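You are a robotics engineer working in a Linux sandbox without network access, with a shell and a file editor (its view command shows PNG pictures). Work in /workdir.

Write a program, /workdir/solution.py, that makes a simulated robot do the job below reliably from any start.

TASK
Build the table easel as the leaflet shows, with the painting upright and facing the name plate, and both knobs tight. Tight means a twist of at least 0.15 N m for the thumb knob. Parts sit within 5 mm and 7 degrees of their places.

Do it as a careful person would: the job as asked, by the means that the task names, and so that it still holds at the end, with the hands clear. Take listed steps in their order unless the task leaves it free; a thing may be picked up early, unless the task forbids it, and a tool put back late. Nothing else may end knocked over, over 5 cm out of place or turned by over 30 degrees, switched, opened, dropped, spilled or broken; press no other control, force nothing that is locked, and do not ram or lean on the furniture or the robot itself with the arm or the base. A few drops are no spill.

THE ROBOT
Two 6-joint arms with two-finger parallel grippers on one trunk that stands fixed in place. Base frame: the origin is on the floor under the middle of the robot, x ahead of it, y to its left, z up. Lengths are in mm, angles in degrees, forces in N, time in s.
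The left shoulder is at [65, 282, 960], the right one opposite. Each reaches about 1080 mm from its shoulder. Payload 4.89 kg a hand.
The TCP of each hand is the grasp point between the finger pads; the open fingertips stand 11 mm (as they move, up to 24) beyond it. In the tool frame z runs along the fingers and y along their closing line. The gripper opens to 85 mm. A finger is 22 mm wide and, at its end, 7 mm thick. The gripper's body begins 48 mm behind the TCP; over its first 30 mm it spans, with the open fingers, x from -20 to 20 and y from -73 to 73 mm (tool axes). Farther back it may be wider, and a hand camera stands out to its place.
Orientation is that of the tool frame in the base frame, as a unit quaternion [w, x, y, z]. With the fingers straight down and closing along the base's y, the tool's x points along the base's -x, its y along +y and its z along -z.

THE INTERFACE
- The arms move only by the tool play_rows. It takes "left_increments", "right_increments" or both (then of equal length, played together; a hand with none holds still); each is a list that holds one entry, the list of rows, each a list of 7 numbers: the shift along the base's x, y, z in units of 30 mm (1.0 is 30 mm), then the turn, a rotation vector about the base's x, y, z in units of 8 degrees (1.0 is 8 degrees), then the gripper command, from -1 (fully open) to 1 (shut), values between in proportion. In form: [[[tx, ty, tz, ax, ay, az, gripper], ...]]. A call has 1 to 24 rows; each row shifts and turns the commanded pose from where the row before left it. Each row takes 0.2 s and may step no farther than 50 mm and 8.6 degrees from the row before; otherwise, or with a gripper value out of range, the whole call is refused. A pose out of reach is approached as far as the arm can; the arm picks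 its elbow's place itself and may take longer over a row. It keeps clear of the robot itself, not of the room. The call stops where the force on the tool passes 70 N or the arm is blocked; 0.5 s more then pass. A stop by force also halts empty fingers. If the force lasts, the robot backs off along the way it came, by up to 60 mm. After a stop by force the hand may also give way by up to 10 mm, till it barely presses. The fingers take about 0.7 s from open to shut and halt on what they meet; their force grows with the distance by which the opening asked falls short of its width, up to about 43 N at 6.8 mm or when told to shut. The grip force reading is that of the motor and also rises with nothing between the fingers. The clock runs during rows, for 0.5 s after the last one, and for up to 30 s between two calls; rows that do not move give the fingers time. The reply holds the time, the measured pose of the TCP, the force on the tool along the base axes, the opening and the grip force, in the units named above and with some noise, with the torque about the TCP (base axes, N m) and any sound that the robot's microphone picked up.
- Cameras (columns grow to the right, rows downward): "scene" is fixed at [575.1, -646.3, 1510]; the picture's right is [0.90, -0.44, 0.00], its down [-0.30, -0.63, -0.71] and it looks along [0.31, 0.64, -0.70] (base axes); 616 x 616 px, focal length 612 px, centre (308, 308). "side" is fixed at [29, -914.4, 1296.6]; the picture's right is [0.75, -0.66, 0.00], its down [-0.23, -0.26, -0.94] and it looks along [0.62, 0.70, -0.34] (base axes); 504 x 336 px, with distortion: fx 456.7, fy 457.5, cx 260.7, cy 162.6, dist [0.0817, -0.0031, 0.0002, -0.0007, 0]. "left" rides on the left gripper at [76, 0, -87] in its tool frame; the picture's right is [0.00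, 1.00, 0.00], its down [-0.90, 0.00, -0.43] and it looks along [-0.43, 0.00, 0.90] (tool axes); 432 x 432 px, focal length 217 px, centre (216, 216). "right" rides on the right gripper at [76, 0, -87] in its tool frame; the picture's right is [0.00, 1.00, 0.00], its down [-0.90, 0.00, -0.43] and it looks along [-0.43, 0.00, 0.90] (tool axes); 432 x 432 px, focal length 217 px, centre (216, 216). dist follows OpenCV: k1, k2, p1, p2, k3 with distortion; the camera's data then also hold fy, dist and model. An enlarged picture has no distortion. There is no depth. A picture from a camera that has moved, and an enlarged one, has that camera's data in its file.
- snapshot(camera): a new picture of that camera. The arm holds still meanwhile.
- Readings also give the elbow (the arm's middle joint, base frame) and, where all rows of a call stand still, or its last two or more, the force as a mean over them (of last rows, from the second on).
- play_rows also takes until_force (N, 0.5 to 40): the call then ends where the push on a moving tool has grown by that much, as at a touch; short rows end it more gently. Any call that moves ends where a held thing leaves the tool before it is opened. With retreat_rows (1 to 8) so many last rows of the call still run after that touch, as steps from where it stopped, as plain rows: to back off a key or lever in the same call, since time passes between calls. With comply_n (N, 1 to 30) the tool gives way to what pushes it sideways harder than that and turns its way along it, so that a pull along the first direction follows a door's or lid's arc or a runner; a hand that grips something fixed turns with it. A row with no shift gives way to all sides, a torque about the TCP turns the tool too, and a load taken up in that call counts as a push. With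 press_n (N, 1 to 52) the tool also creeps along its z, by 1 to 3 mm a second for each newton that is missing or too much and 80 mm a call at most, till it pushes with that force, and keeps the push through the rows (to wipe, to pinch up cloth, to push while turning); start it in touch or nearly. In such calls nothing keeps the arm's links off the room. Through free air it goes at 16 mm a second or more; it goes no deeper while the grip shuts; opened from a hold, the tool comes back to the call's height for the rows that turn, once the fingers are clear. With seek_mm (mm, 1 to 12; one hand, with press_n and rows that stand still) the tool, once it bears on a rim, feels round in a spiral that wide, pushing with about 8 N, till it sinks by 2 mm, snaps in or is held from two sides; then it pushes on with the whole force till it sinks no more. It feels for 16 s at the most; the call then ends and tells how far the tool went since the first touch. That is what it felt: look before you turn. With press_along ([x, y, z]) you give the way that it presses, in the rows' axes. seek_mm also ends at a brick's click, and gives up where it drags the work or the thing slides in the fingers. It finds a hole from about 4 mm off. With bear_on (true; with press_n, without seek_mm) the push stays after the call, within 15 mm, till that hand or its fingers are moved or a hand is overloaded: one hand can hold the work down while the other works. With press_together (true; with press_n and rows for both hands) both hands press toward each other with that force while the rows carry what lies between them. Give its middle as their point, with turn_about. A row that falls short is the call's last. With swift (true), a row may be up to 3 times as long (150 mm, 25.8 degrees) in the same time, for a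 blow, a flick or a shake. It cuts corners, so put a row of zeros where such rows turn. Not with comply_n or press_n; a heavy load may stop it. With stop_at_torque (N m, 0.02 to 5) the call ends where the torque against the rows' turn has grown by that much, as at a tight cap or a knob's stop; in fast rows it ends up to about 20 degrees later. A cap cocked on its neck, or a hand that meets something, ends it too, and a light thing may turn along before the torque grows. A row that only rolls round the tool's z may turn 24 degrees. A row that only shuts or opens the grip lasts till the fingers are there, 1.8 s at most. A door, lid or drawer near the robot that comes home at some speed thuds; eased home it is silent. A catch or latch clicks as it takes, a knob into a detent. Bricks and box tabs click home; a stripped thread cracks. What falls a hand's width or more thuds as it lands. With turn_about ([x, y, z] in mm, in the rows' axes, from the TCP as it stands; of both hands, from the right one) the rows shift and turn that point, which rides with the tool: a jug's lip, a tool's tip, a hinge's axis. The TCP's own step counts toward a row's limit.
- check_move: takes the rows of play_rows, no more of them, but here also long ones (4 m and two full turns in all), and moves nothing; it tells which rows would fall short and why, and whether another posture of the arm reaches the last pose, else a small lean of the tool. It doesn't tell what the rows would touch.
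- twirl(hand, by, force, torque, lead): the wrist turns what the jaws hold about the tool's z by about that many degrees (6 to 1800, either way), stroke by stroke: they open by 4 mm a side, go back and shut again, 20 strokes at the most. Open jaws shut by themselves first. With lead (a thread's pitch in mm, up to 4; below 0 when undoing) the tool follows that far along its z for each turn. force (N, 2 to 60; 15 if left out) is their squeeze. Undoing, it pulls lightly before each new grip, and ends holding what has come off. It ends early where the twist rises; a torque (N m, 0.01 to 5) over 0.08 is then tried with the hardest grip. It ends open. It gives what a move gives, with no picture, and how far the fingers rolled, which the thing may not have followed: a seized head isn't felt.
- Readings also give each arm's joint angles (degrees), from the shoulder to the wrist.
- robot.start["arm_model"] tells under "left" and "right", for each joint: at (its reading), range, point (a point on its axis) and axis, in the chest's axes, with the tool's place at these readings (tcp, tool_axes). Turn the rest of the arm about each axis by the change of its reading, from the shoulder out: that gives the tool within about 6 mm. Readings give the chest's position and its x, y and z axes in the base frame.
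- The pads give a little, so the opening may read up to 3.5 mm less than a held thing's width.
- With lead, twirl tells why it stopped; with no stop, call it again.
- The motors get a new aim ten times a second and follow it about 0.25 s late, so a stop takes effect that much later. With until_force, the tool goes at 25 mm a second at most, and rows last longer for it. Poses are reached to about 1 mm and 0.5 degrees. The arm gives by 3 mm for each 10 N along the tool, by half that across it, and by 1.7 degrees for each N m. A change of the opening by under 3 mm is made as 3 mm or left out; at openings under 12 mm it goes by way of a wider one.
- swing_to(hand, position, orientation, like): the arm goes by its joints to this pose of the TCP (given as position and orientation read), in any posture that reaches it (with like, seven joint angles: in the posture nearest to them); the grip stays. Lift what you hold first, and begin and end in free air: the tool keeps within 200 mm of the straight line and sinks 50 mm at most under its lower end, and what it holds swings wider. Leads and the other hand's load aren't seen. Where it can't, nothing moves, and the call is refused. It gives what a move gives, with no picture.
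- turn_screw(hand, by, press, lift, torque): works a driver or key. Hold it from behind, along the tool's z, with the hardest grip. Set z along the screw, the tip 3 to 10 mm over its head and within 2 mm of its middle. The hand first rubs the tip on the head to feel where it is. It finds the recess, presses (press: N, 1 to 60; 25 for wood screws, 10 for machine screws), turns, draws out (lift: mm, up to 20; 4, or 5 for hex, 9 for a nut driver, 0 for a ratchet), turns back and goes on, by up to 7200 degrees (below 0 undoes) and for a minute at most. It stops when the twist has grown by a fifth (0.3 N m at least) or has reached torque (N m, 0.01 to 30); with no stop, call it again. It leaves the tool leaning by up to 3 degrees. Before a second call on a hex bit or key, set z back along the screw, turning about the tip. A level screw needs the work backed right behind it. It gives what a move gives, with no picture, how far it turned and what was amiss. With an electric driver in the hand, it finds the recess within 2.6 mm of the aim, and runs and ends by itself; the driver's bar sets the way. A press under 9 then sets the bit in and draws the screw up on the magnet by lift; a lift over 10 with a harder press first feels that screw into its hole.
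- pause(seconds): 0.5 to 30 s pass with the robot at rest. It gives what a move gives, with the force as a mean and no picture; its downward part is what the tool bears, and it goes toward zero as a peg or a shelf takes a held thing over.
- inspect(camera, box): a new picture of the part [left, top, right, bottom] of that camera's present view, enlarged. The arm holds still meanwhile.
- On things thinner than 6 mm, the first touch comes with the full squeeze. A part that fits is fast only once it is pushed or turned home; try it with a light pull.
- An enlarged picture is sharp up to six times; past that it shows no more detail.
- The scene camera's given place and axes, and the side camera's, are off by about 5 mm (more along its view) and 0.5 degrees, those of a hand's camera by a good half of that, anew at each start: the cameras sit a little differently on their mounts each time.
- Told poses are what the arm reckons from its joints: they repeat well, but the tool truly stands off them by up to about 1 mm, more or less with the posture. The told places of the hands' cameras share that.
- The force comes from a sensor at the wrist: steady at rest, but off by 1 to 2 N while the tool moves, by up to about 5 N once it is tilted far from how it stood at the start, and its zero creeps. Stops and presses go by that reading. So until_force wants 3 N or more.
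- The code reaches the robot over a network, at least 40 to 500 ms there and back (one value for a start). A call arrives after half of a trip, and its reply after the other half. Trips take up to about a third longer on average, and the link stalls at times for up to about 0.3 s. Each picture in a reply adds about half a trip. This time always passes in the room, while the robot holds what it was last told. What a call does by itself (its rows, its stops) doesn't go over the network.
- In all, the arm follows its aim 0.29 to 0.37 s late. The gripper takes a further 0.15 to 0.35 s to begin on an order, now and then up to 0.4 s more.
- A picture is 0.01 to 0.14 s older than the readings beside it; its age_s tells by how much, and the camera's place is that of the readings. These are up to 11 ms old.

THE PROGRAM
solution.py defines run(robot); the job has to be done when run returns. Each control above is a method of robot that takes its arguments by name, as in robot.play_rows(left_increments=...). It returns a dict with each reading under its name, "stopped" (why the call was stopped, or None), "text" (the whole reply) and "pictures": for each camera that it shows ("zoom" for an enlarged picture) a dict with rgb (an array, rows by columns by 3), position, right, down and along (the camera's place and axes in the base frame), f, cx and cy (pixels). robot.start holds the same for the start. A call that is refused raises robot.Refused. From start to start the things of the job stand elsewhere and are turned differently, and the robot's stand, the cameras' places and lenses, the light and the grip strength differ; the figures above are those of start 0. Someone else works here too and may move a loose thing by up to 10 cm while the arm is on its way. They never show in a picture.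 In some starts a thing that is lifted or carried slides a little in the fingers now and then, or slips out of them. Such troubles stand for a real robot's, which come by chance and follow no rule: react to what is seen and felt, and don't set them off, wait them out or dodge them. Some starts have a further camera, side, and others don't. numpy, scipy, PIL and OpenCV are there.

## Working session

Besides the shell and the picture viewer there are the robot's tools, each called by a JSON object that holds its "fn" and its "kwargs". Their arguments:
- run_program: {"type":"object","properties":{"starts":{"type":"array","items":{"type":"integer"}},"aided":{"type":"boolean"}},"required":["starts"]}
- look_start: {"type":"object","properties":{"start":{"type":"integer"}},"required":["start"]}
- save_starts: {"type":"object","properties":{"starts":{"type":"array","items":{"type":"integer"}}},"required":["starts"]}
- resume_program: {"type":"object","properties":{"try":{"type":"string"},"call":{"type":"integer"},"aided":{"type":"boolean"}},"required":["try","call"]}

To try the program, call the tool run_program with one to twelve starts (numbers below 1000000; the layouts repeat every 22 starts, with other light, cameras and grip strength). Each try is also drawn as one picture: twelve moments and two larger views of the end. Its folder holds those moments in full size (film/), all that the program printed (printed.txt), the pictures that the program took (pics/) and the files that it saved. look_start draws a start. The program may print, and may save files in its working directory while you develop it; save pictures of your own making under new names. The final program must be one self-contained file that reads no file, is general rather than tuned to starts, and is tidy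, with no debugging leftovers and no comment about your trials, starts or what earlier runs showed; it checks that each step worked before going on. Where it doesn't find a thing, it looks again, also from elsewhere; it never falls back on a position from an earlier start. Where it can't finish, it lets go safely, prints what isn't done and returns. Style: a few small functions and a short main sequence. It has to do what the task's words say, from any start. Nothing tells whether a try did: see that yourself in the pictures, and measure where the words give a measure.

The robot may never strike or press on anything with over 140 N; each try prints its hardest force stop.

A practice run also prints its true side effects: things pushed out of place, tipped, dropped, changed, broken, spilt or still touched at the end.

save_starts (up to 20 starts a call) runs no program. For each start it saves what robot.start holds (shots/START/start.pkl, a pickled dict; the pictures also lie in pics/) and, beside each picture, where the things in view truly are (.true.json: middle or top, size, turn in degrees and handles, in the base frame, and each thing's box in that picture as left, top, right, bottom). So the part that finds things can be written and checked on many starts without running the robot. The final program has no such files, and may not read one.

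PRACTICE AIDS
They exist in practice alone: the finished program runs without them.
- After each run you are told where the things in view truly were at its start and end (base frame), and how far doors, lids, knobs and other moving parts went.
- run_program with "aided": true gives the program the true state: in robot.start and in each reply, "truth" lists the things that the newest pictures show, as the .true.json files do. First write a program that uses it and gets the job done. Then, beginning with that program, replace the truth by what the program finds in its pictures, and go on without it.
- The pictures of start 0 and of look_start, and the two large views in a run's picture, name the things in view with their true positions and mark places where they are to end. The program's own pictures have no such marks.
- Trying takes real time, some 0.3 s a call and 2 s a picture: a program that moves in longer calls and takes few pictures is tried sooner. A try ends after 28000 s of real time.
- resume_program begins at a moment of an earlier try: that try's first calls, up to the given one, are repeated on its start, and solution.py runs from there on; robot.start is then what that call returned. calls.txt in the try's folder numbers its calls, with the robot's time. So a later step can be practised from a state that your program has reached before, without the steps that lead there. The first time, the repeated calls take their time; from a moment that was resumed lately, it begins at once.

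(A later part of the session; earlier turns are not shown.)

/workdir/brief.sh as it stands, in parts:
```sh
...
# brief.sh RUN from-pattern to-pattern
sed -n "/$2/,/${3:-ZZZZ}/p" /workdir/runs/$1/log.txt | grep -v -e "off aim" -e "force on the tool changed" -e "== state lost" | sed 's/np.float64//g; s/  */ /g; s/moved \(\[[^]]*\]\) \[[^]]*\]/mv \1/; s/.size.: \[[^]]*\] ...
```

```bash
cd /workdir/runs; for s in 150 153 154 157 158 160 125; do echo "### $s"; grep "^EXP plate\|^EXP crest\|EXP trouble" 036_start$s/log.txt | sed 's/lead \[\([^]]*\)\] \[\1\]/lead same/; s/^EXP //' | cut -c1-230; done
```

```text
### 150
plate lean 23 (0, 1, None) peck -0.4 [-0.16  1.08] -> -0.3 [-0.19  1.2 ] [ 0.08  0.14 -0.08] t 0.0 lead same 
plate lean 23 (0, 1.5, None) peck -0.1 [-0.6   1.32] -> -0.0 [-0.63  1.54] [-0.13  0.09 -0.15] t 0.0 lead same 
plate lean 23 (0, 0.5, None) peck -0.2 [-0.76  0.99] -> -0.3 [-0.67  1.  ] [-0.2   0.09 -0.14] t 0.0 lead same 
plate lean 23 (0, -0.7, (3, 8)) peck 9.7 [-0.57 -0.87] -> 10.1 [-1.52 -3.58] [-4.94 -0.33  0.65] t 18.3 lead [783.0, -15.0, 755.0] [782.0, -15.0, 755.0] None | 
plate lean 28 (1.5, 0.8, (3, 8)) peck 10.0 [-2.05  1.34] -> 0.0 [-2.7 -1.1] [ 1.72 -0.05 -0.45] t 10.0 lead [782.0, -15.0, 755.0] [780.0, -13.0, 755.0] stopped in row 2 (right hand): it sank and bears again, or is held from two si
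plate lean 27 (0, 2.7, (3, 8)) peck 9.8 [-0.13  3.44] -> 10.0 [2.15 5.83] [-0.3  -0.04 -0.58] t 18.3 lead [780.0, -13.0, 755.0] [780.0, -14.0, 755.0] None | 
plate lean 28 (-1.5, -1, (4, 5)) peck 9.6 [-2.24 -0.51] -> -0.4 [0.5  0.71] [-0.54  0.02  0.4 ] t 8.4 lead same stopped in row 2 (right hand): it sank and bears again, or is held from two sides; the commanded pose is now the measu
plate lean 28 (0, 1, None) peck -0.2 [0.04 1.32] -> -0.1 [0.01 1.26] [ 0.4  -0.03 -0.08] t 0.0 lead same 
plate lean 28 (0, 1, (3, 8)) peck -0.4 [-0.32  1.55] -> -0.5 [-0.38  1.79] [ 0.37  0.01 -0.02] t 0.0 lead same 
crest lean 1 (0, 2.5, (4, 8)) peck 9.2 [0.14 2.75] -> 9.0 [-0.01  4.46] [ 0.3  -0.29 -0.73] t 18.3 lead [786.0, -11.0, 918.0] [788.0, -10.0, 918.0] None | ["left joints allow a turn about the tool's z of: [130.0, -210.0]", 'the le
crest lean 1 (2.5, 0, (4, 8)) peck 9.0 [3.08 0.25] -> 8.8 [2.18 1.19] [-0.25 -0.    0.02] t 18.1 lead [786.0, -12.0, 918.0] [786.0, -11.0, 918.0] None | ["left joints allow a turn about the tool's z of: [130.0, -210.0]", 'the left
crest lean 1 (0, 0, (4, 8)) peck 0.5 [0.64 0.71] -> 0.3 [0.64 0.86] [-0.12 -0.16  0.56] t 0.0 lead same 
### 153
plate lean 23 (0, 1, None) peck -0.0 [0.66 1.37] -> 0.0 [0.73 1.33] [ 0.32 -0.11  0.02] t 0.0 lead same 
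plate lean 23 (0, 1.5, None) peck -0.2 [1.05 1.84] -> -0.3 [1.05 1.88] [-0.26 -0.09  0.02] t 0.0 lead same 
plate lean 23 (0, 0.5, None) peck -0.3 [1.05 1.  ] -> -0.3 [1.05 1.05] [ 0.25 -0.01  0.05] t 0.0 lead same 
plate lean 23 (0, -0.7, (3, 8)) peck 9.6 [ 0.65 -0.3 ] -> -0.3 [1.15 0.96] [ 0.3   0.02 -0.02] t 5.9 lead [720.0, -1.0, 755.0] [718.0, -2.0, 755.0] stopped in row 2 (right hand): it sank and bears again, or is held from two sides;
plate lean 24 (1.5, 0.8, (3, 8)) peck 9.5 [1.8  2.17] -> -0.4 [ 5.36 -1.53] [-0.37  0.08 -2.63] t 19.1 lead [719.0, -3.0, 755.0] [714.0, -4.0, 755.0] None | 
plate lean 23 (0, 2.7, (3, 8)) peck 9.6 [ 1.57 -0.41] -> 9.7 [-0.69  2.37] [-0.54  0.07 -0.07] t 18.9 lead same None | 
plate lean 25 (-1.5, -1, (4, 5)) peck 13.2 [-1.47 -0.47] -> 3.1 [ 2.42 -2.57] [ 0.81 -0.1  -0.08] t 9.8 lead same stopped in row 2 (right hand): it sank and bears again, or is held from two sides; the commanded pose is now the mea
plate lean 25 (0, 1, None) peck 13.0 [0.25 1.97] -> 13.0 [0.25 1.99] [ 0.28 -0.1  -0.09] t 0.0 lead same 
plate lean 25 (0, 1, (3, 8)) peck 13.0 [0.88 2.05] -> 2.9 [ 4.92 -2.38] [ 0.67 -0.02  0.65] t 10.4 lead [710.0, -3.0, 755.0] [709.0, -4.0, 755.0] stopped in row 2 (right hand): it sank and bears again, or is held from two sides; t
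crest lean 2 (0, 2.5, (4, 8)) peck 10.3 [-0.77  1.9 ] -> 9.5 [0.5  1.22] [-0.26 -0.   -0.25] t 18.8 lead [715.0, -9.0, 918.0] [715.0, -7.0, 918.0] None | ["left joints allow a turn about the tool's z of: [240.0, -100.0]", 'the lef
crest lean 2 (2.5, 0, (4, 8)) peck 8.9 [2.29 0.15] -> 8.7 [ 3.24 -1.24] [ 0.2  -0.42  0.19] t 18.9 lead [715.0, -8.0, 918.0] [717.0, -8.0, 918.0] None | ["left joints allow a turn about the tool's z of: [240.0, -100.0]", 'the left
crest lean 2 (0, 0, (4, 8)) peck 0.8 [-1.28 -0.22] -> 0.7 [-1.25 -0.25] [-0.04  0.42  0.18] t 0.0 lead same 
### 154
plate lean 42 (0, 1, None) peck 0.5 [0.57 1.26] -> 0.5 [0.62 1.32] [0.72 0.04 0.03] t 0.0 lead same 
plate lean 42 (0, 1.5, None) peck 0.5 [0.6  1.49] -> 0.6 [0.59 1.56] [0.19 0.13 0.04] t 0.0 lead same 
plate lean 42 (0, 0.5, None) peck 0.7 [0.42 0.67] -> 0.7 [0.46 0.78] [ 0.09  0.1  -0.04] t 0.0 lead same 
plate lean 42 (0, -0.7, (3, 8)) peck 10.4 [ 0.43 -0.68] -> 0.4 [0.64 1.7 ] [ 0.92  0.01 -0.05] t 6.4 lead [719.0, 99.0, 755.0] [718.0, 99.0, 755.0] stopped in row 2 (left hand): it sank and bears again, or is held from two sides; 
plate lean 42 (1.5, 0.8, (3, 8)) peck 10.5 [ 1.73 -0.59] -> 0.1 [2.1 1. ] [0.32 0.05 0.08] t 6.6 lead [719.0, 100.0, 755.0] [717.0, 100.0, 755.0] stopped in row 2 (left hand): it sank and bears again, or is held from two sides; th
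plate lean 43 (0, 2.7, (3, 8)) peck 10.6 [0.31 1.53] -> 0.5 [ 2.76 -0.09] [ 0.96  0.11 -0.02] t 6.9 lead [718.0, 101.0, 755.0] [719.0, 101.0, 755.0] stopped in row 2 (left hand): it sank and bears again, or is held from two sides;
plate lean 43 (-1.5, -1, (4, 5)) peck 10.3 [-1.46 -2.05] -> 0.5 [0.3  0.53] [ 1.81 -0.02 -0.23] t 7.1 lead same stopped in row 2 (left hand): it sank and bears again, or is held from two sides; the commanded pose is now the measur
plate lean 42 (0, 1, None) peck 0.2 [ 0.6  -0.48] -> 0.2 [ 0.61 -0.51] [-0.15  0.01 -0.23] t 0.0 lead same 
plate lean 42 (0, 1, (3, 8)) peck 0.1 [-0.13 -0.27] -> 0.2 [-0.11 -0.24] [-0.21  0.02 -0.18] t 0.0 lead same 
crest lean 1 (0, 2.5, (4, 8)) peck 9.4 [0.59 4.04] -> 8.9 [-0.46  4.62] [-0.    0.09 -0.69] t 18.3 lead [716.0, 99.0, 918.0] [717.0, 100.0, 918.0] None | ["left joints allow a turn about the tool's z of: [130.0, -210.0]", 'the lef
crest lean 2 (2.5, 0, (4, 8)) peck 8.6 [2.08 0.67] -> 8.4 [1.66 1.87] [-0.24 -0.12 -0.07] t 18.4 lead [716.0, 98.0, 918.0] [717.0, 99.0, 918.0] None | ["left joints allow a turn about the tool's z of: [130.0, -210.0]", 'the left t
crest lean 2 (0, 0, (4, 8)) peck 0.2 [ 0.05 -0.13] -> 0.3 [-0.8  -0.13] [-0.1   0.26  0.65] t 0.0 lead [715.0, 99.0, 918.0] [716.0, 99.0, 918.0] 
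### 157
plate lean 23 (0, 1, None) peck 10.2 [-0.36  0.13] -> 10.0 [-0.29  0.21] [ 0.4  -0.01  0.19] t 0.0 lead same 
plate lean 23 (0, 1.5, None) peck -0.1 [-0.6   1.58] -> -0.0 [-0.6   1.54] [-0.05 -0.09  0.22] t 0.0 lead same 
plate lean 23 (0, 0.5, None) peck 9.8 [-0.21  0.3 ] -> 10.0 [-0.19  0.23] [-0.09 -0.08  0.2 ] t 0.0 lead same 
plate lean 22 (0, -0.7, (3, 8)) peck 9.5 [-0.23 -1.08] -> -0.5 [-1.43  2.6 ] [ 0.02  0.02 -0.05] t 7.6 lead [742.0, 21.0, 755.0] [742.0, 22.0, 755.0] stopped in row 2 (right hand): it sank and bears again, or is held from two side
plate lean 22 (1.5, 0.8, (3, 8)) peck 9.5 [0.8  0.98] -> -0.5 [-2.77 -0.49] [-0.07  0.09  0.06] t 6.9 lead [742.0, 22.0, 755.0] [740.0, 22.0, 755.0] stopped in row 2 (right hand): it sank and bears again, or is held from two sides
plate lean 23 (0, 2.7, (3, 8)) peck 9.6 [-0.59  2.81] -> 9.6 [-1.77  5.93] [ 0.12  0.18 -0.29] t 18.6 lead [740.0, 23.0, 755.0] [740.0, 22.0, 755.0] None | 
plate lean 23 (-1.5, -1, (4, 5)) peck 9.8 [-2.38 -1.07] -> -0.3 [-1.52  1.05] [ 0.15 -0.08 -0.34] t 9.0 lead [740.0, 22.0, 755.0] [739.0, 24.0, 755.0] stopped in row 2 (right hand): it sank and bears again, or is held from two sid
plate lean 23 (0, 1, None) peck 9.5 [-0.37  1.44] -> 9.6 [-0.49  1.39] [ 0.31 -0.43 -0.67] t 0.0 lead same 
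plate lean 22 (0, 1, (3, 8)) peck 10.0 [-0.73  1.61] -> -0.2 [2.29 3.08] [-0.88 -0.17  0.  ] t 8.4 lead [739.0, 24.0, 755.0] [742.0, 21.0, 755.0] stopped in row 2 (right hand): it sank and bears again, or is held from two sides; t
crest lean 2 (0, 2.5, (4, 8)) peck 10.5 [-0.77  4.5 ] -> 9.8 [0.12 7.39] [ 0.08 -0.18 -1.39] t 18.3 lead [749.0, 25.0, 918.0] [751.0, 25.0, 918.0] None | ["left joints allow a turn about the tool's z of: [130.0, -210.0]", 'the lef
crest lean 2 (2.5, 0, (4, 8)) peck 1.5 [ 3.09 -1.4 ] -> 2.7 [ 1.27 -1.58] [-0.09  0.53  1.1 ] t 0.0 lead same 
crest lean 3 (0, 0, (4, 8)) peck 2.2 [2.86 0.29] -> 2.1 [2.59 0.14] [ 0.03 -0.98  0.81] t 0.0 lead same 
### 158
plate lean 37 (0, 1, None) peck -1.5 [-0.82 -0.16] -> -1.6 [-0.84 -0.18] [ 0.44 -0.16  0.29] t 0.0 lead same 
plate lean 36 (0, 1.5, None) peck 8.0 [-1.13  0.43] -> 8.1 [-1.19  0.34] [0.46 0.07 0.15] t 0.0 lead same 
plate lean 36 (0, 0.5, None) peck -1.5 [-0.68 -0.4 ] -> -1.6 [-0.69 -0.38] [0.26 0.03 0.22] t 0.0 lead same 
plate lean 36 (0, -0.7, (3, 8)) peck 8.3 [-0.84 -1.94] -> 8.2 [ 0.64 -4.57] [ 0.3  -0.04  2.43] t 17.5 lead [723.0, 100.0, 755.0] [721.0, 100.0, 755.0] None | 
plate lean 37 (1.5, 0.8, (3, 8)) peck 8.2 [0.91 0.3 ] -> -1.9 [1.99 1.52] [ 0.36 -0.11 -0.08] t 5.1 lead same stopped in row 2 (left hand): it sank and bears again, or is held from two sides; the commanded pose is now the measured
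plate lean 36 (0, 2.7, (3, 8)) peck 8.2 [-0.22  2.54] -> -1.7 [2.28 3.86] [-0.3  -0.08  0.43] t 5.9 lead [721.0, 100.0, 755.0] [719.0, 100.0, 755.0] stopped in row 2 (left hand): it sank and bears again, or is held from two sides;
plate lean 37 (-1.5, -1, (4, 5)) peck 8.2 [-1.72 -1.66] -> -1.7 [-0.47 -0.82] [ 1.13 -0.12  0.39] t 6.7 lead [719.0, 100.0, 755.0] [720.0, 100.0, 755.0] stopped in row 2 (left hand): it sank and bears again, or is held from two si
plate lean 36 (0, 1, None) peck 8.2 [-0.29  0.53] -> 8.1 [-0.3   0.55] [ 0.16 -0.11 -0.11] t 0.0 lead same 
plate lean 36 (0, 1, (3, 8)) peck 8.2 [-0.17  0.54] -> -1.8 [1.63 1.62] [ 0.06 -0.19  1.03] t 5.8 lead [720.0, 101.0, 755.0] [717.0, 100.0, 755.0] stopped in row 2 (left hand): it sank and bears again, or is held from two sides; t
crest lean 1 (0, 2.5, (4, 8)) peck 7.8 [-0.5   2.36] -> 7.6 [-1.94  2.18] [-0.4   0.36 -0.47] t 18.1 lead [713.0, 96.0, 918.0] [714.0, 95.0, 918.0] None | ["left joints allow a turn about the tool's z of: [140.0, -200.0]", 'the le
crest lean 0 (2.5, 0, (4, 8)) peck 7.8 [ 3.05 -0.31] -> 7.7 [ 1.86 -0.44] [0.04 0.25 0.3 ] t 18.2 lead [713.0, 96.0, 918.0] [714.0, 95.0, 918.0] None | ["left joints allow a turn about the tool's z of: [140.0, -200.0]", 'the left 
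crest lean 0 (0, 0, (4, 8)) peck 7.8 [ 0.42 -0.44] -> -1.0 [-0.45  2.95] [-0.35  0.15  0.31] t 11.8 lead [713.0, 96.0, 918.0] [710.0, 94.0, 918.0] stopped in row 2 (left hand): it sank and bears again, or is held from two sides; t
### 160
plate lean 23 (0, 1, None) peck 10.0 [0.56 1.92] -> 10.0 [0.41 1.92] [-0.24 -0.09  0.05] t 0.0 lead same 
plate lean 23 (0, 1.5, None) peck 9.8 [0.36 2.05] -> 9.7 [0.32 1.96] [0.03 0.04 0.1 ] t 0.0 lead same 
plate lean 23 (0, 0.5, None) peck -0.2 [-0.18  1.57] -> -0.2 [-0.19  1.54] [0.43 0.03 0.15] t 0.0 lead same 
plate lean 22 (0, -0.7, (3, 8)) peck 9.9 [-0.01 -0.23] -> -0.5 [-1.7   3.13] [ 0.08 -0.07  0.11] t 7.8 lead [721.0, -21.0, 755.0] [721.0, -20.0, 755.0] stopped in row 2 (right hand): it sank and bears again, or is held from two si
plate lean 22 (1.5, 0.8, (3, 8)) peck 9.5 [1.06 1.35] -> -0.3 [-0.73  4.03] [-0.18 -0.08  0.09] t 7.7 lead same stopped in row 2 (right hand): it sank and bears again, or is held from two sides; the commanded pose is now the measu
plate lean 22 (0, 2.7, (3, 8)) peck -0.3 [-0.21  3.32] -> -0.2 [-0.21  3.33] [-0.32 -0.04  0.06] t 0.0 lead same 
plate lean 23 (-1.5, -1, (4, 5)) peck 9.7 [-1.49 -0.57] -> -0.3 [-1.21  1.56] [ 0.39 -0.07  0.4 ] t 9.1 lead [722.0, -19.0, 755.0] [722.0, -18.0, 755.0] stopped in row 2 (right hand): it sank and bears again, or is held from two s
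plate lean 23 (0, 1, None) peck 9.8 [-0.59  1.35] -> 9.9 [-0.61  1.34] [-0.27 -0.17 -0.07] t 0.0 lead same 
plate lean 24 (0, 1, (3, 8)) peck 9.8 [-0.21  1.2 ] -> -0.1 [-2.98  0.48] [ 0.72  0.04 -0.07] t 7.3 lead [722.0, -18.0, 755.0] [721.0, -17.0, 755.0] stopped in row 2 (right hand): it sank and bears again, or is held from two sides
crest lean 2 (0, 2.5, (4, 8)) peck 9.0 [-0.77  3.16] -> 8.5 [-0.83  1.58] [-0.3  -0.22 -0.53] t 18.4 lead [729.0, -17.0, 918.0] [730.0, -18.0, 918.0] None | ["left joints allow a turn about the tool's z of: [110.0, -230.0]", 'the 
crest lean 2 (2.5, 0, (4, 8)) peck 9.5 [2.02 0.92] -> 9.7 [ 1.36 -0.76] [-0.11  1.89  0.05] t 18.4 lead [729.0, -17.0, 918.0] [731.0, -17.0, 918.0] None | ["left joints allow a turn about the tool's z of: [110.0, -230.0]", 'the le
crest lean 1 (0, 0, (4, 8)) peck 9.1 [0.05 1.63] -> 9.2 [-0.24 -0.18] [-0.13 -1.51  0.  ] t 18.4 lead [729.0, -17.0, 918.0] [731.0, -17.0, 918.0] None | 
### 125
plate lean 23 (0, 1, None) peck 9.8 [1.56 1.73] -> 9.7 [1.5 1.6] [-0.02  0.04  0.13] t 0.0 lead same 
plate lean 23 (0, 1.5, None) peck 9.7 [0.91 2.17] -> 9.8 [0.94 2.1 ] [-0.15  0.1   0.38] t 0.0 lead same 
plate lean 23 (0, 0.5, None) peck -0.3 [0.89 1.16] -> -0.2 [0.77 1.04] [0.35 0.04 0.1 ] t 0.0 lead same 
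plate lean 23 (0, -0.7, (3, 8)) peck 9.9 [0.75 0.08] -> -0.3 [-0.38  2.13] [-0.07  0.08  0.06] t 6.2 lead [722.0, -39.0, 755.0] [722.0, -38.0, 755.0] stopped in row 2 (right hand): it sank and bears again, or is held from two side
plate lean 23 (1.5, 0.8, (3, 8)) peck 9.6 [2.94 1.65] -> 0.1 [-1.98  0.18] [-0.92  0.29  0.31] t 9.7 lead [722.0, -38.0, 755.0] [720.0, -39.0, 755.0] stopped in row 2 (right hand): it sank and bears again, or is held from two side
plate lean 23 (0, 2.7, (3, 8)) peck 9.7 [0.98 3.17] -> 0.1 [-1.96  0.85] [-0.5   0.26 -0.07] t 9.8 lead [721.0, -39.0, 755.0] [720.0, -39.0, 755.0] stopped in row 2 (right hand): it sank and bears again, or is held from two sides;
plate lean 24 (-1.5, -1, (4, 5)) peck 10.0 [-0.25 -0.66] -> -0.0 [0.17 1.74] [0.15 0.08 0.05] t 7.5 lead [720.0, -39.0, 755.0] [720.0, -38.0, 755.0] stopped in row 2 (right hand): it sank and bears again, or is held from two sides
plate lean 24 (0, 1, None) peck -0.1 [0.99 1.79] -> -0.1 [0.88 1.78] [-0.36  0.13  0.09] t 0.0 lead same 
plate lean 24 (0, 1, (3, 8)) peck 0.1 [1.54 1.5 ] -> 0.1 [1.46 1.44] [ 0.11 -0.07  0.12] t 0.0 lead same 
crest lean 1 (0, 2.5, (4, 8)) peck 9.4 [-0.43  2.15] -> 0.3 [ 1.05 -0.24] [ 0.14 -0.17  0.11] t 14.7 lead same stopped in row 2 (left hand): it sank and bears again, or is held from two sides; the commanded pose is now the measure
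crest lean 1 (2.5, 0, (4, 8)) peck 0.8 [ 1.39 -0.23] -> 0.8 [ 1.38 -0.26] [-0.14  0.49  0.2 ] t 0.0 lead same 
crest lean 1 (0, 0, (4, 8)) peck 0.8 [-0.52  0.1 ] -> 0.9 [-0.55  0.11] [-0.05  0.54  0.08] t 0.0 lead same 
```

```bash
cd /workdir/runs; for s in 150 153 154 157 158 160 125; do echo "### $s"; grep "^EXP knob" 036_start$s/log.txt | sed 's/EXP knob //; s/np.float64//g; s/ \[.*//' | tr '\n' ';' | cut -c1-900; echo; done
```

```text
### 150
(2.5, 0) rail 0.9 h 7.3;(0, 1.5) rail 1.9 h 3.1;(1.5, 0) rail 11.8 h -5.9;(0, -1.5) rail -1.1 h 5.4;(-1.5, 0) rail 0.2 h 3.1;((0.0), (0.0)) rail 0.0 h 2.8;((0.0), (1.3)) rail -0.8 h 0.4;((0.0), (-1.3)) rail -0.4 h 0.0;((1.3), (0.0)) rail -0.6 h -0.2;((-1.3), (0.0)) rail -0.8 h 3.2;(2.5, 0) rail -0.8 h 3.0;(0, 1.5) rail -1.0 h 6.8;(1.5, 0) rail -1.8 h 3.2;(0, -1.5) rail -2.0 h 7.1;(-1.5, 0) rail -2.1 h 7.3;((0.0), (0.0)) rail -2.9 h 7.4;((0.0), (1.3)) rail -3.3 h 7.7;((0.0), (-1.3)) rail -3.3 h 7.1;((1.3), (0.0)) rail -3.6 h 6.6;((-1.3), (0.0)) rail -3.6 h 5.9;((-1.3), (0.0)) rail -4.0 h 5.0;

### 153
(2.5, 0) rail 1.4 h 8.0;(0, 1.5) rail 1.3 h 8.1;(1.5, 0) rail 1.4 h 7.6;(0, -1.5) rail 1.2 h 5.9;(-1.5, 0) rail 13.2 h -3.8;((0.0), (0.0)) rail 1.1 h 7.5;((0.0), (1.3)) rail 1.5 h 7.2;((0.0), (-1.3)) rail 1.3 h 7.3;((1.3), (0.0)) rail 0.7 h 7.5;((-1.3), (0.0)) rail 0.7 h 7.7;(2.5, 0) rail 1.5 h 7.7;(0, 1.5) rail 1.3 h 8.2;(1.5, 0) rail 1.3 h 8.1;(0, -1.5) rail 1.6 h 5.6;(-1.5, 0) rail 13.4 h -3.7;((0.0), (0.0)) rail 1.6 h 7.3;((0.0), (1.3)) rail 1.2 h 7.4;((0.0), (-1.3)) rail 1.5 h 6.9;((1.3), (0.0)) rail 1.6 h 7.1;((-1.3), (0.0)) rail 1.4 h 6.5;((1.3), (1.3)) rail 1.5 h 6.7;((-1.3), (-1.3)) rail 1.7 h 6.3;((-1.3), (-1.3)) rail 1.4 h 6.0;

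### 154
(2.5, 0) rail 0.3 h 7.5;(0, 1.5) rail 0.2 h 8.1;(1.5, 0) rail -0.2 h 5.9;(0, -1.5) rail 12.7 h -5.8;(-1.5, 0) rail -0.2 h 1.9;((0.0), (0.0)) rail -0.0 h 0.9;((0.0), (1.3)) rail -0.0 h 5.3;((0.0), (1.3)) rail 0.3 h 3.6;((0.0), (-1.3)) rail 0.3 h 3.4;((1.3), (0.0)) rail 0.2 h 3.6;((-1.3), (0.0)) rail 0.3 h 1.9;(2.5, 0) rail 0.1 h 7.6;(0, 1.5) rail -0.1 h 7.9;(1.5, 0) rail -0.0 h 7.9;(0, -1.5) rail -0.1 h 7.7;(-1.5, 0) rail -0.0 h 7.0;((0.0), (0.0)) rail -0.2 h 8.0;((0.0), (1.3)) rail -0.1 h 7.9;((0.0), (-1.3)) rail 0.1 h 7.7;((1.3), (0.0)) rail -0.1 h 7.9;((-1.3), (0.0)) rail -0.1 h 6.9;((1.3), (1.3)) rail 0.0 h 7.9;((-1.3), (-1.3)) rail 0.1 h 7.6;((1.3), (-1.3)) rail -0.1 h 7.9;((-1.3), (1.3)) rail 0.1 h 6.4;((-1.3), (1.3)) rail -0.0 h 6.6;((0.0), (2.6)) rail -0.1 h 7.4;((0.0), (-2.6)) rail -0.0 h 7.8;(2.5, 0) rail -0.1 h 7.9;(0, 1.5) rail -0.1 h 7.0;(1.5, 0) rail -0.1 h 8.0;(0, -1.5) rai

### 157
(2.5, 0) rail 1.1 h 7.9;(0, 1.5) rail 1.0 h 7.8;(1.5, 0) rail 0.9 h 8.1;(0, -1.5) rail 0.8 h 6.1;(-1.5, 0) rail 13.0 h -3.5;((0.0), (0.0)) rail 1.1 h 1.4;((0.0), (1.3)) rail 1.3 h 0.3;((0.0), (-1.3)) rail 1.4 h 0.3;((1.3), (0.0)) rail 1.6 h -0.3;((-1.3), (0.0)) rail 1.4 h 4.4;((-1.3), (0.0)) rail 1.7 h -0.2;

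### 158
(2.5, 0) rail 0.6 h 7.9;(0, 1.5) rail 0.7 h 8.0;(1.5, 0) rail 0.9 h 7.5;(0, -1.5) rail 0.7 h 6.0;(-1.5, 0) rail 12.9 h -4.2;((0.0), (0.0)) rail 0.9 h 6.5;((0.0), (1.3)) rail 0.9 h 6.3;((0.0), (1.3)) rail 1.2 h 6.2;

### 160
(2.5, 0) rail 1.1 h 5.6;(0, 1.5) rail 13.2 h -4.5;(1.5, 0) rail 1.3 h 6.9;(0, -1.5) rail 1.2 h 6.6;(-1.5, 0) rail 1.6 h 0.5;((0.0), (0.0)) rail 0.7 h 6.0;((0.0), (0.0)) rail 2.1 h 3.1;((0.0), (1.3)) rail 2.2 h 1.9;((0.0), (-1.3)) rail 2.6 h 0.9;((1.3), (0.0)) rail 2.5 h 1.3;((-1.3), (0.0)) rail 2.9 h -0.5;(2.5, 0) rail 2.5 h 3.5;(0, 1.5) rail 2.5 h 3.6;(1.5, 0) rail 2.6 h 3.3;(0, -1.5) rail 2.6 h 2.5;(-1.5, 0) rail 2.6 h 0.9;((0.0), (0.0)) rail 2.7 h 2.9;((0.0), (1.3)) rail 2.3 h 3.4;((0.0), (-1.3)) rail 2.5 h 0.0;((1.3), (0.0)) rail 2.8 h 2.9;((-1.3), (0.0)) rail 2.3 h 0.3;((1.3), (1.3)) rail 2.4 h 3.2;((-1.3), (-1.3)) rail 2.6 h 0.2;((1.3), (-1.3)) rail 2.4 h 0.5;((-1.3), (1.3)) rail 2.4 h 0.1;((0.0), (2.6)) rail 2.4 h 3.0;((0.0), (-2.6)) rail 2.2 h 0.2;(2.5, 0) rail 2.3 h 7.7;(0, 1.5) rail 2.4 h 3.2;(1.5, 0) rail 2.1 h 7.8;(0, -1.5) rail 2.2 h 7.0;(-1.5, 0) rail 2.1 h 7.2;((0.0), (0.0

### 125
(2.5, 0) rail 0.8 h 7.8;(0, 1.5) rail 0.4 h 6.0;(1.5, 0) rail 12.2 h -3.7;(0, -1.5) rail 0.8 h 7.2;(-1.5, 0) rail 0.8 h 7.2;((0.0), (0.0)) rail 0.7 h 6.9;((0.0), (1.3)) rail 0.8 h 6.9;((0.0), (-1.3)) rail 0.9 h 6.8;((1.3), (0.0)) rail 0.8 h 6.6;((-1.3), (0.0)) rail 1.1 h 6.6;(2.5, 0) rail 0.6 h 8.0;(0, 1.5) rail 0.4 h 6.0;(1.5, 0) rail 11.9 h -2.1;(0, -1.5) rail 0.8 h 7.3;(-1.5, 0) rail 1.1 h 6.9;((0.0), (0.0)) rail 0.9 h 7.3;((0.0), (1.3)) rail 0.9 h 7.2;((0.0), (-1.3)) rail 1.0 h 6.9;((1.3), (0.0)) rail 1.2 h 6.5;((-1.3), (0.0)) rail 1.0 h 7.0;((1.3), (1.3)) rail 0.9 h 6.8;((-1.3), (-1.3)) rail 1.0 h 6.8;((1.3), (-1.3)) rail 1.1 h 6.4;((1.3), (-1.3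)) rail 1.0 h 6.4;
```

```bash
cd /workdir/dev && ./build.sh && md5sum ../solution.py ../sol_v1.py && wc -l *.py | head -40; cat build.sh; cat ed.py
```

```text
1932 ../solution.py
66763e66fa721f38855c6b6ba6a79674  ../solution.py
66763e66fa721f38855c6b6ba6a79674  ../sol_v1.py
   305 a_geometry.py
   163 b_vision.py
   202 c_robot.py
   403 d_plan.py
   134 e_find.py
   183 e_lost.py
     7 ed.py
   496 f_job.py
    46 g_main.py
    16 lib.py
    28 o_calib.py
    16 o_cr.py
    37 o_cr2.py
    14 o_crest.py
     8 o_d2.py
     8 o_d3.py
    12 o_d4.py
     8 o_dbg.py
    27 o_drop.py
    14 o_f.py
     8 o_f2.py
    27 o_face.py
     9 o_face2.py
    25 o_feat.py
    27 o_feat2.py
    80 o_fing.py
    21 o_hold.py
    15 o_inv.py
    31 o_knob.py
    18 o_lens.py
    19 o_lens2.py
    10 o_list.py
     5 o_m2.py
    17 o_map.py
    10 o_occ.py
    18 o_peck.py
    36 o_plan.py
    12 o_rack.py
    16 o_rack2.py
    18 o_rack3.py
#!/bin/bash
cd /workdir/dev; cat [a-h]_*.py "$@" > ../solution.py; python -m py_compile ../solution.py && wc -l ../solution.py
def sub(f, old, new, n=1):
    s=open(f).read()
    assert s.count(old)>=1, (f, old)
    open(f,'w').write(s.replace(old,new) if n==0 else s.replace(old,new,n))
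def between(f, a, b, new):
    s=open(f).read(); i=s.index(a); j=s.index(b,i) if b else len(s)
    open(f,'w').write(s[:i]+new+s[j:])
```

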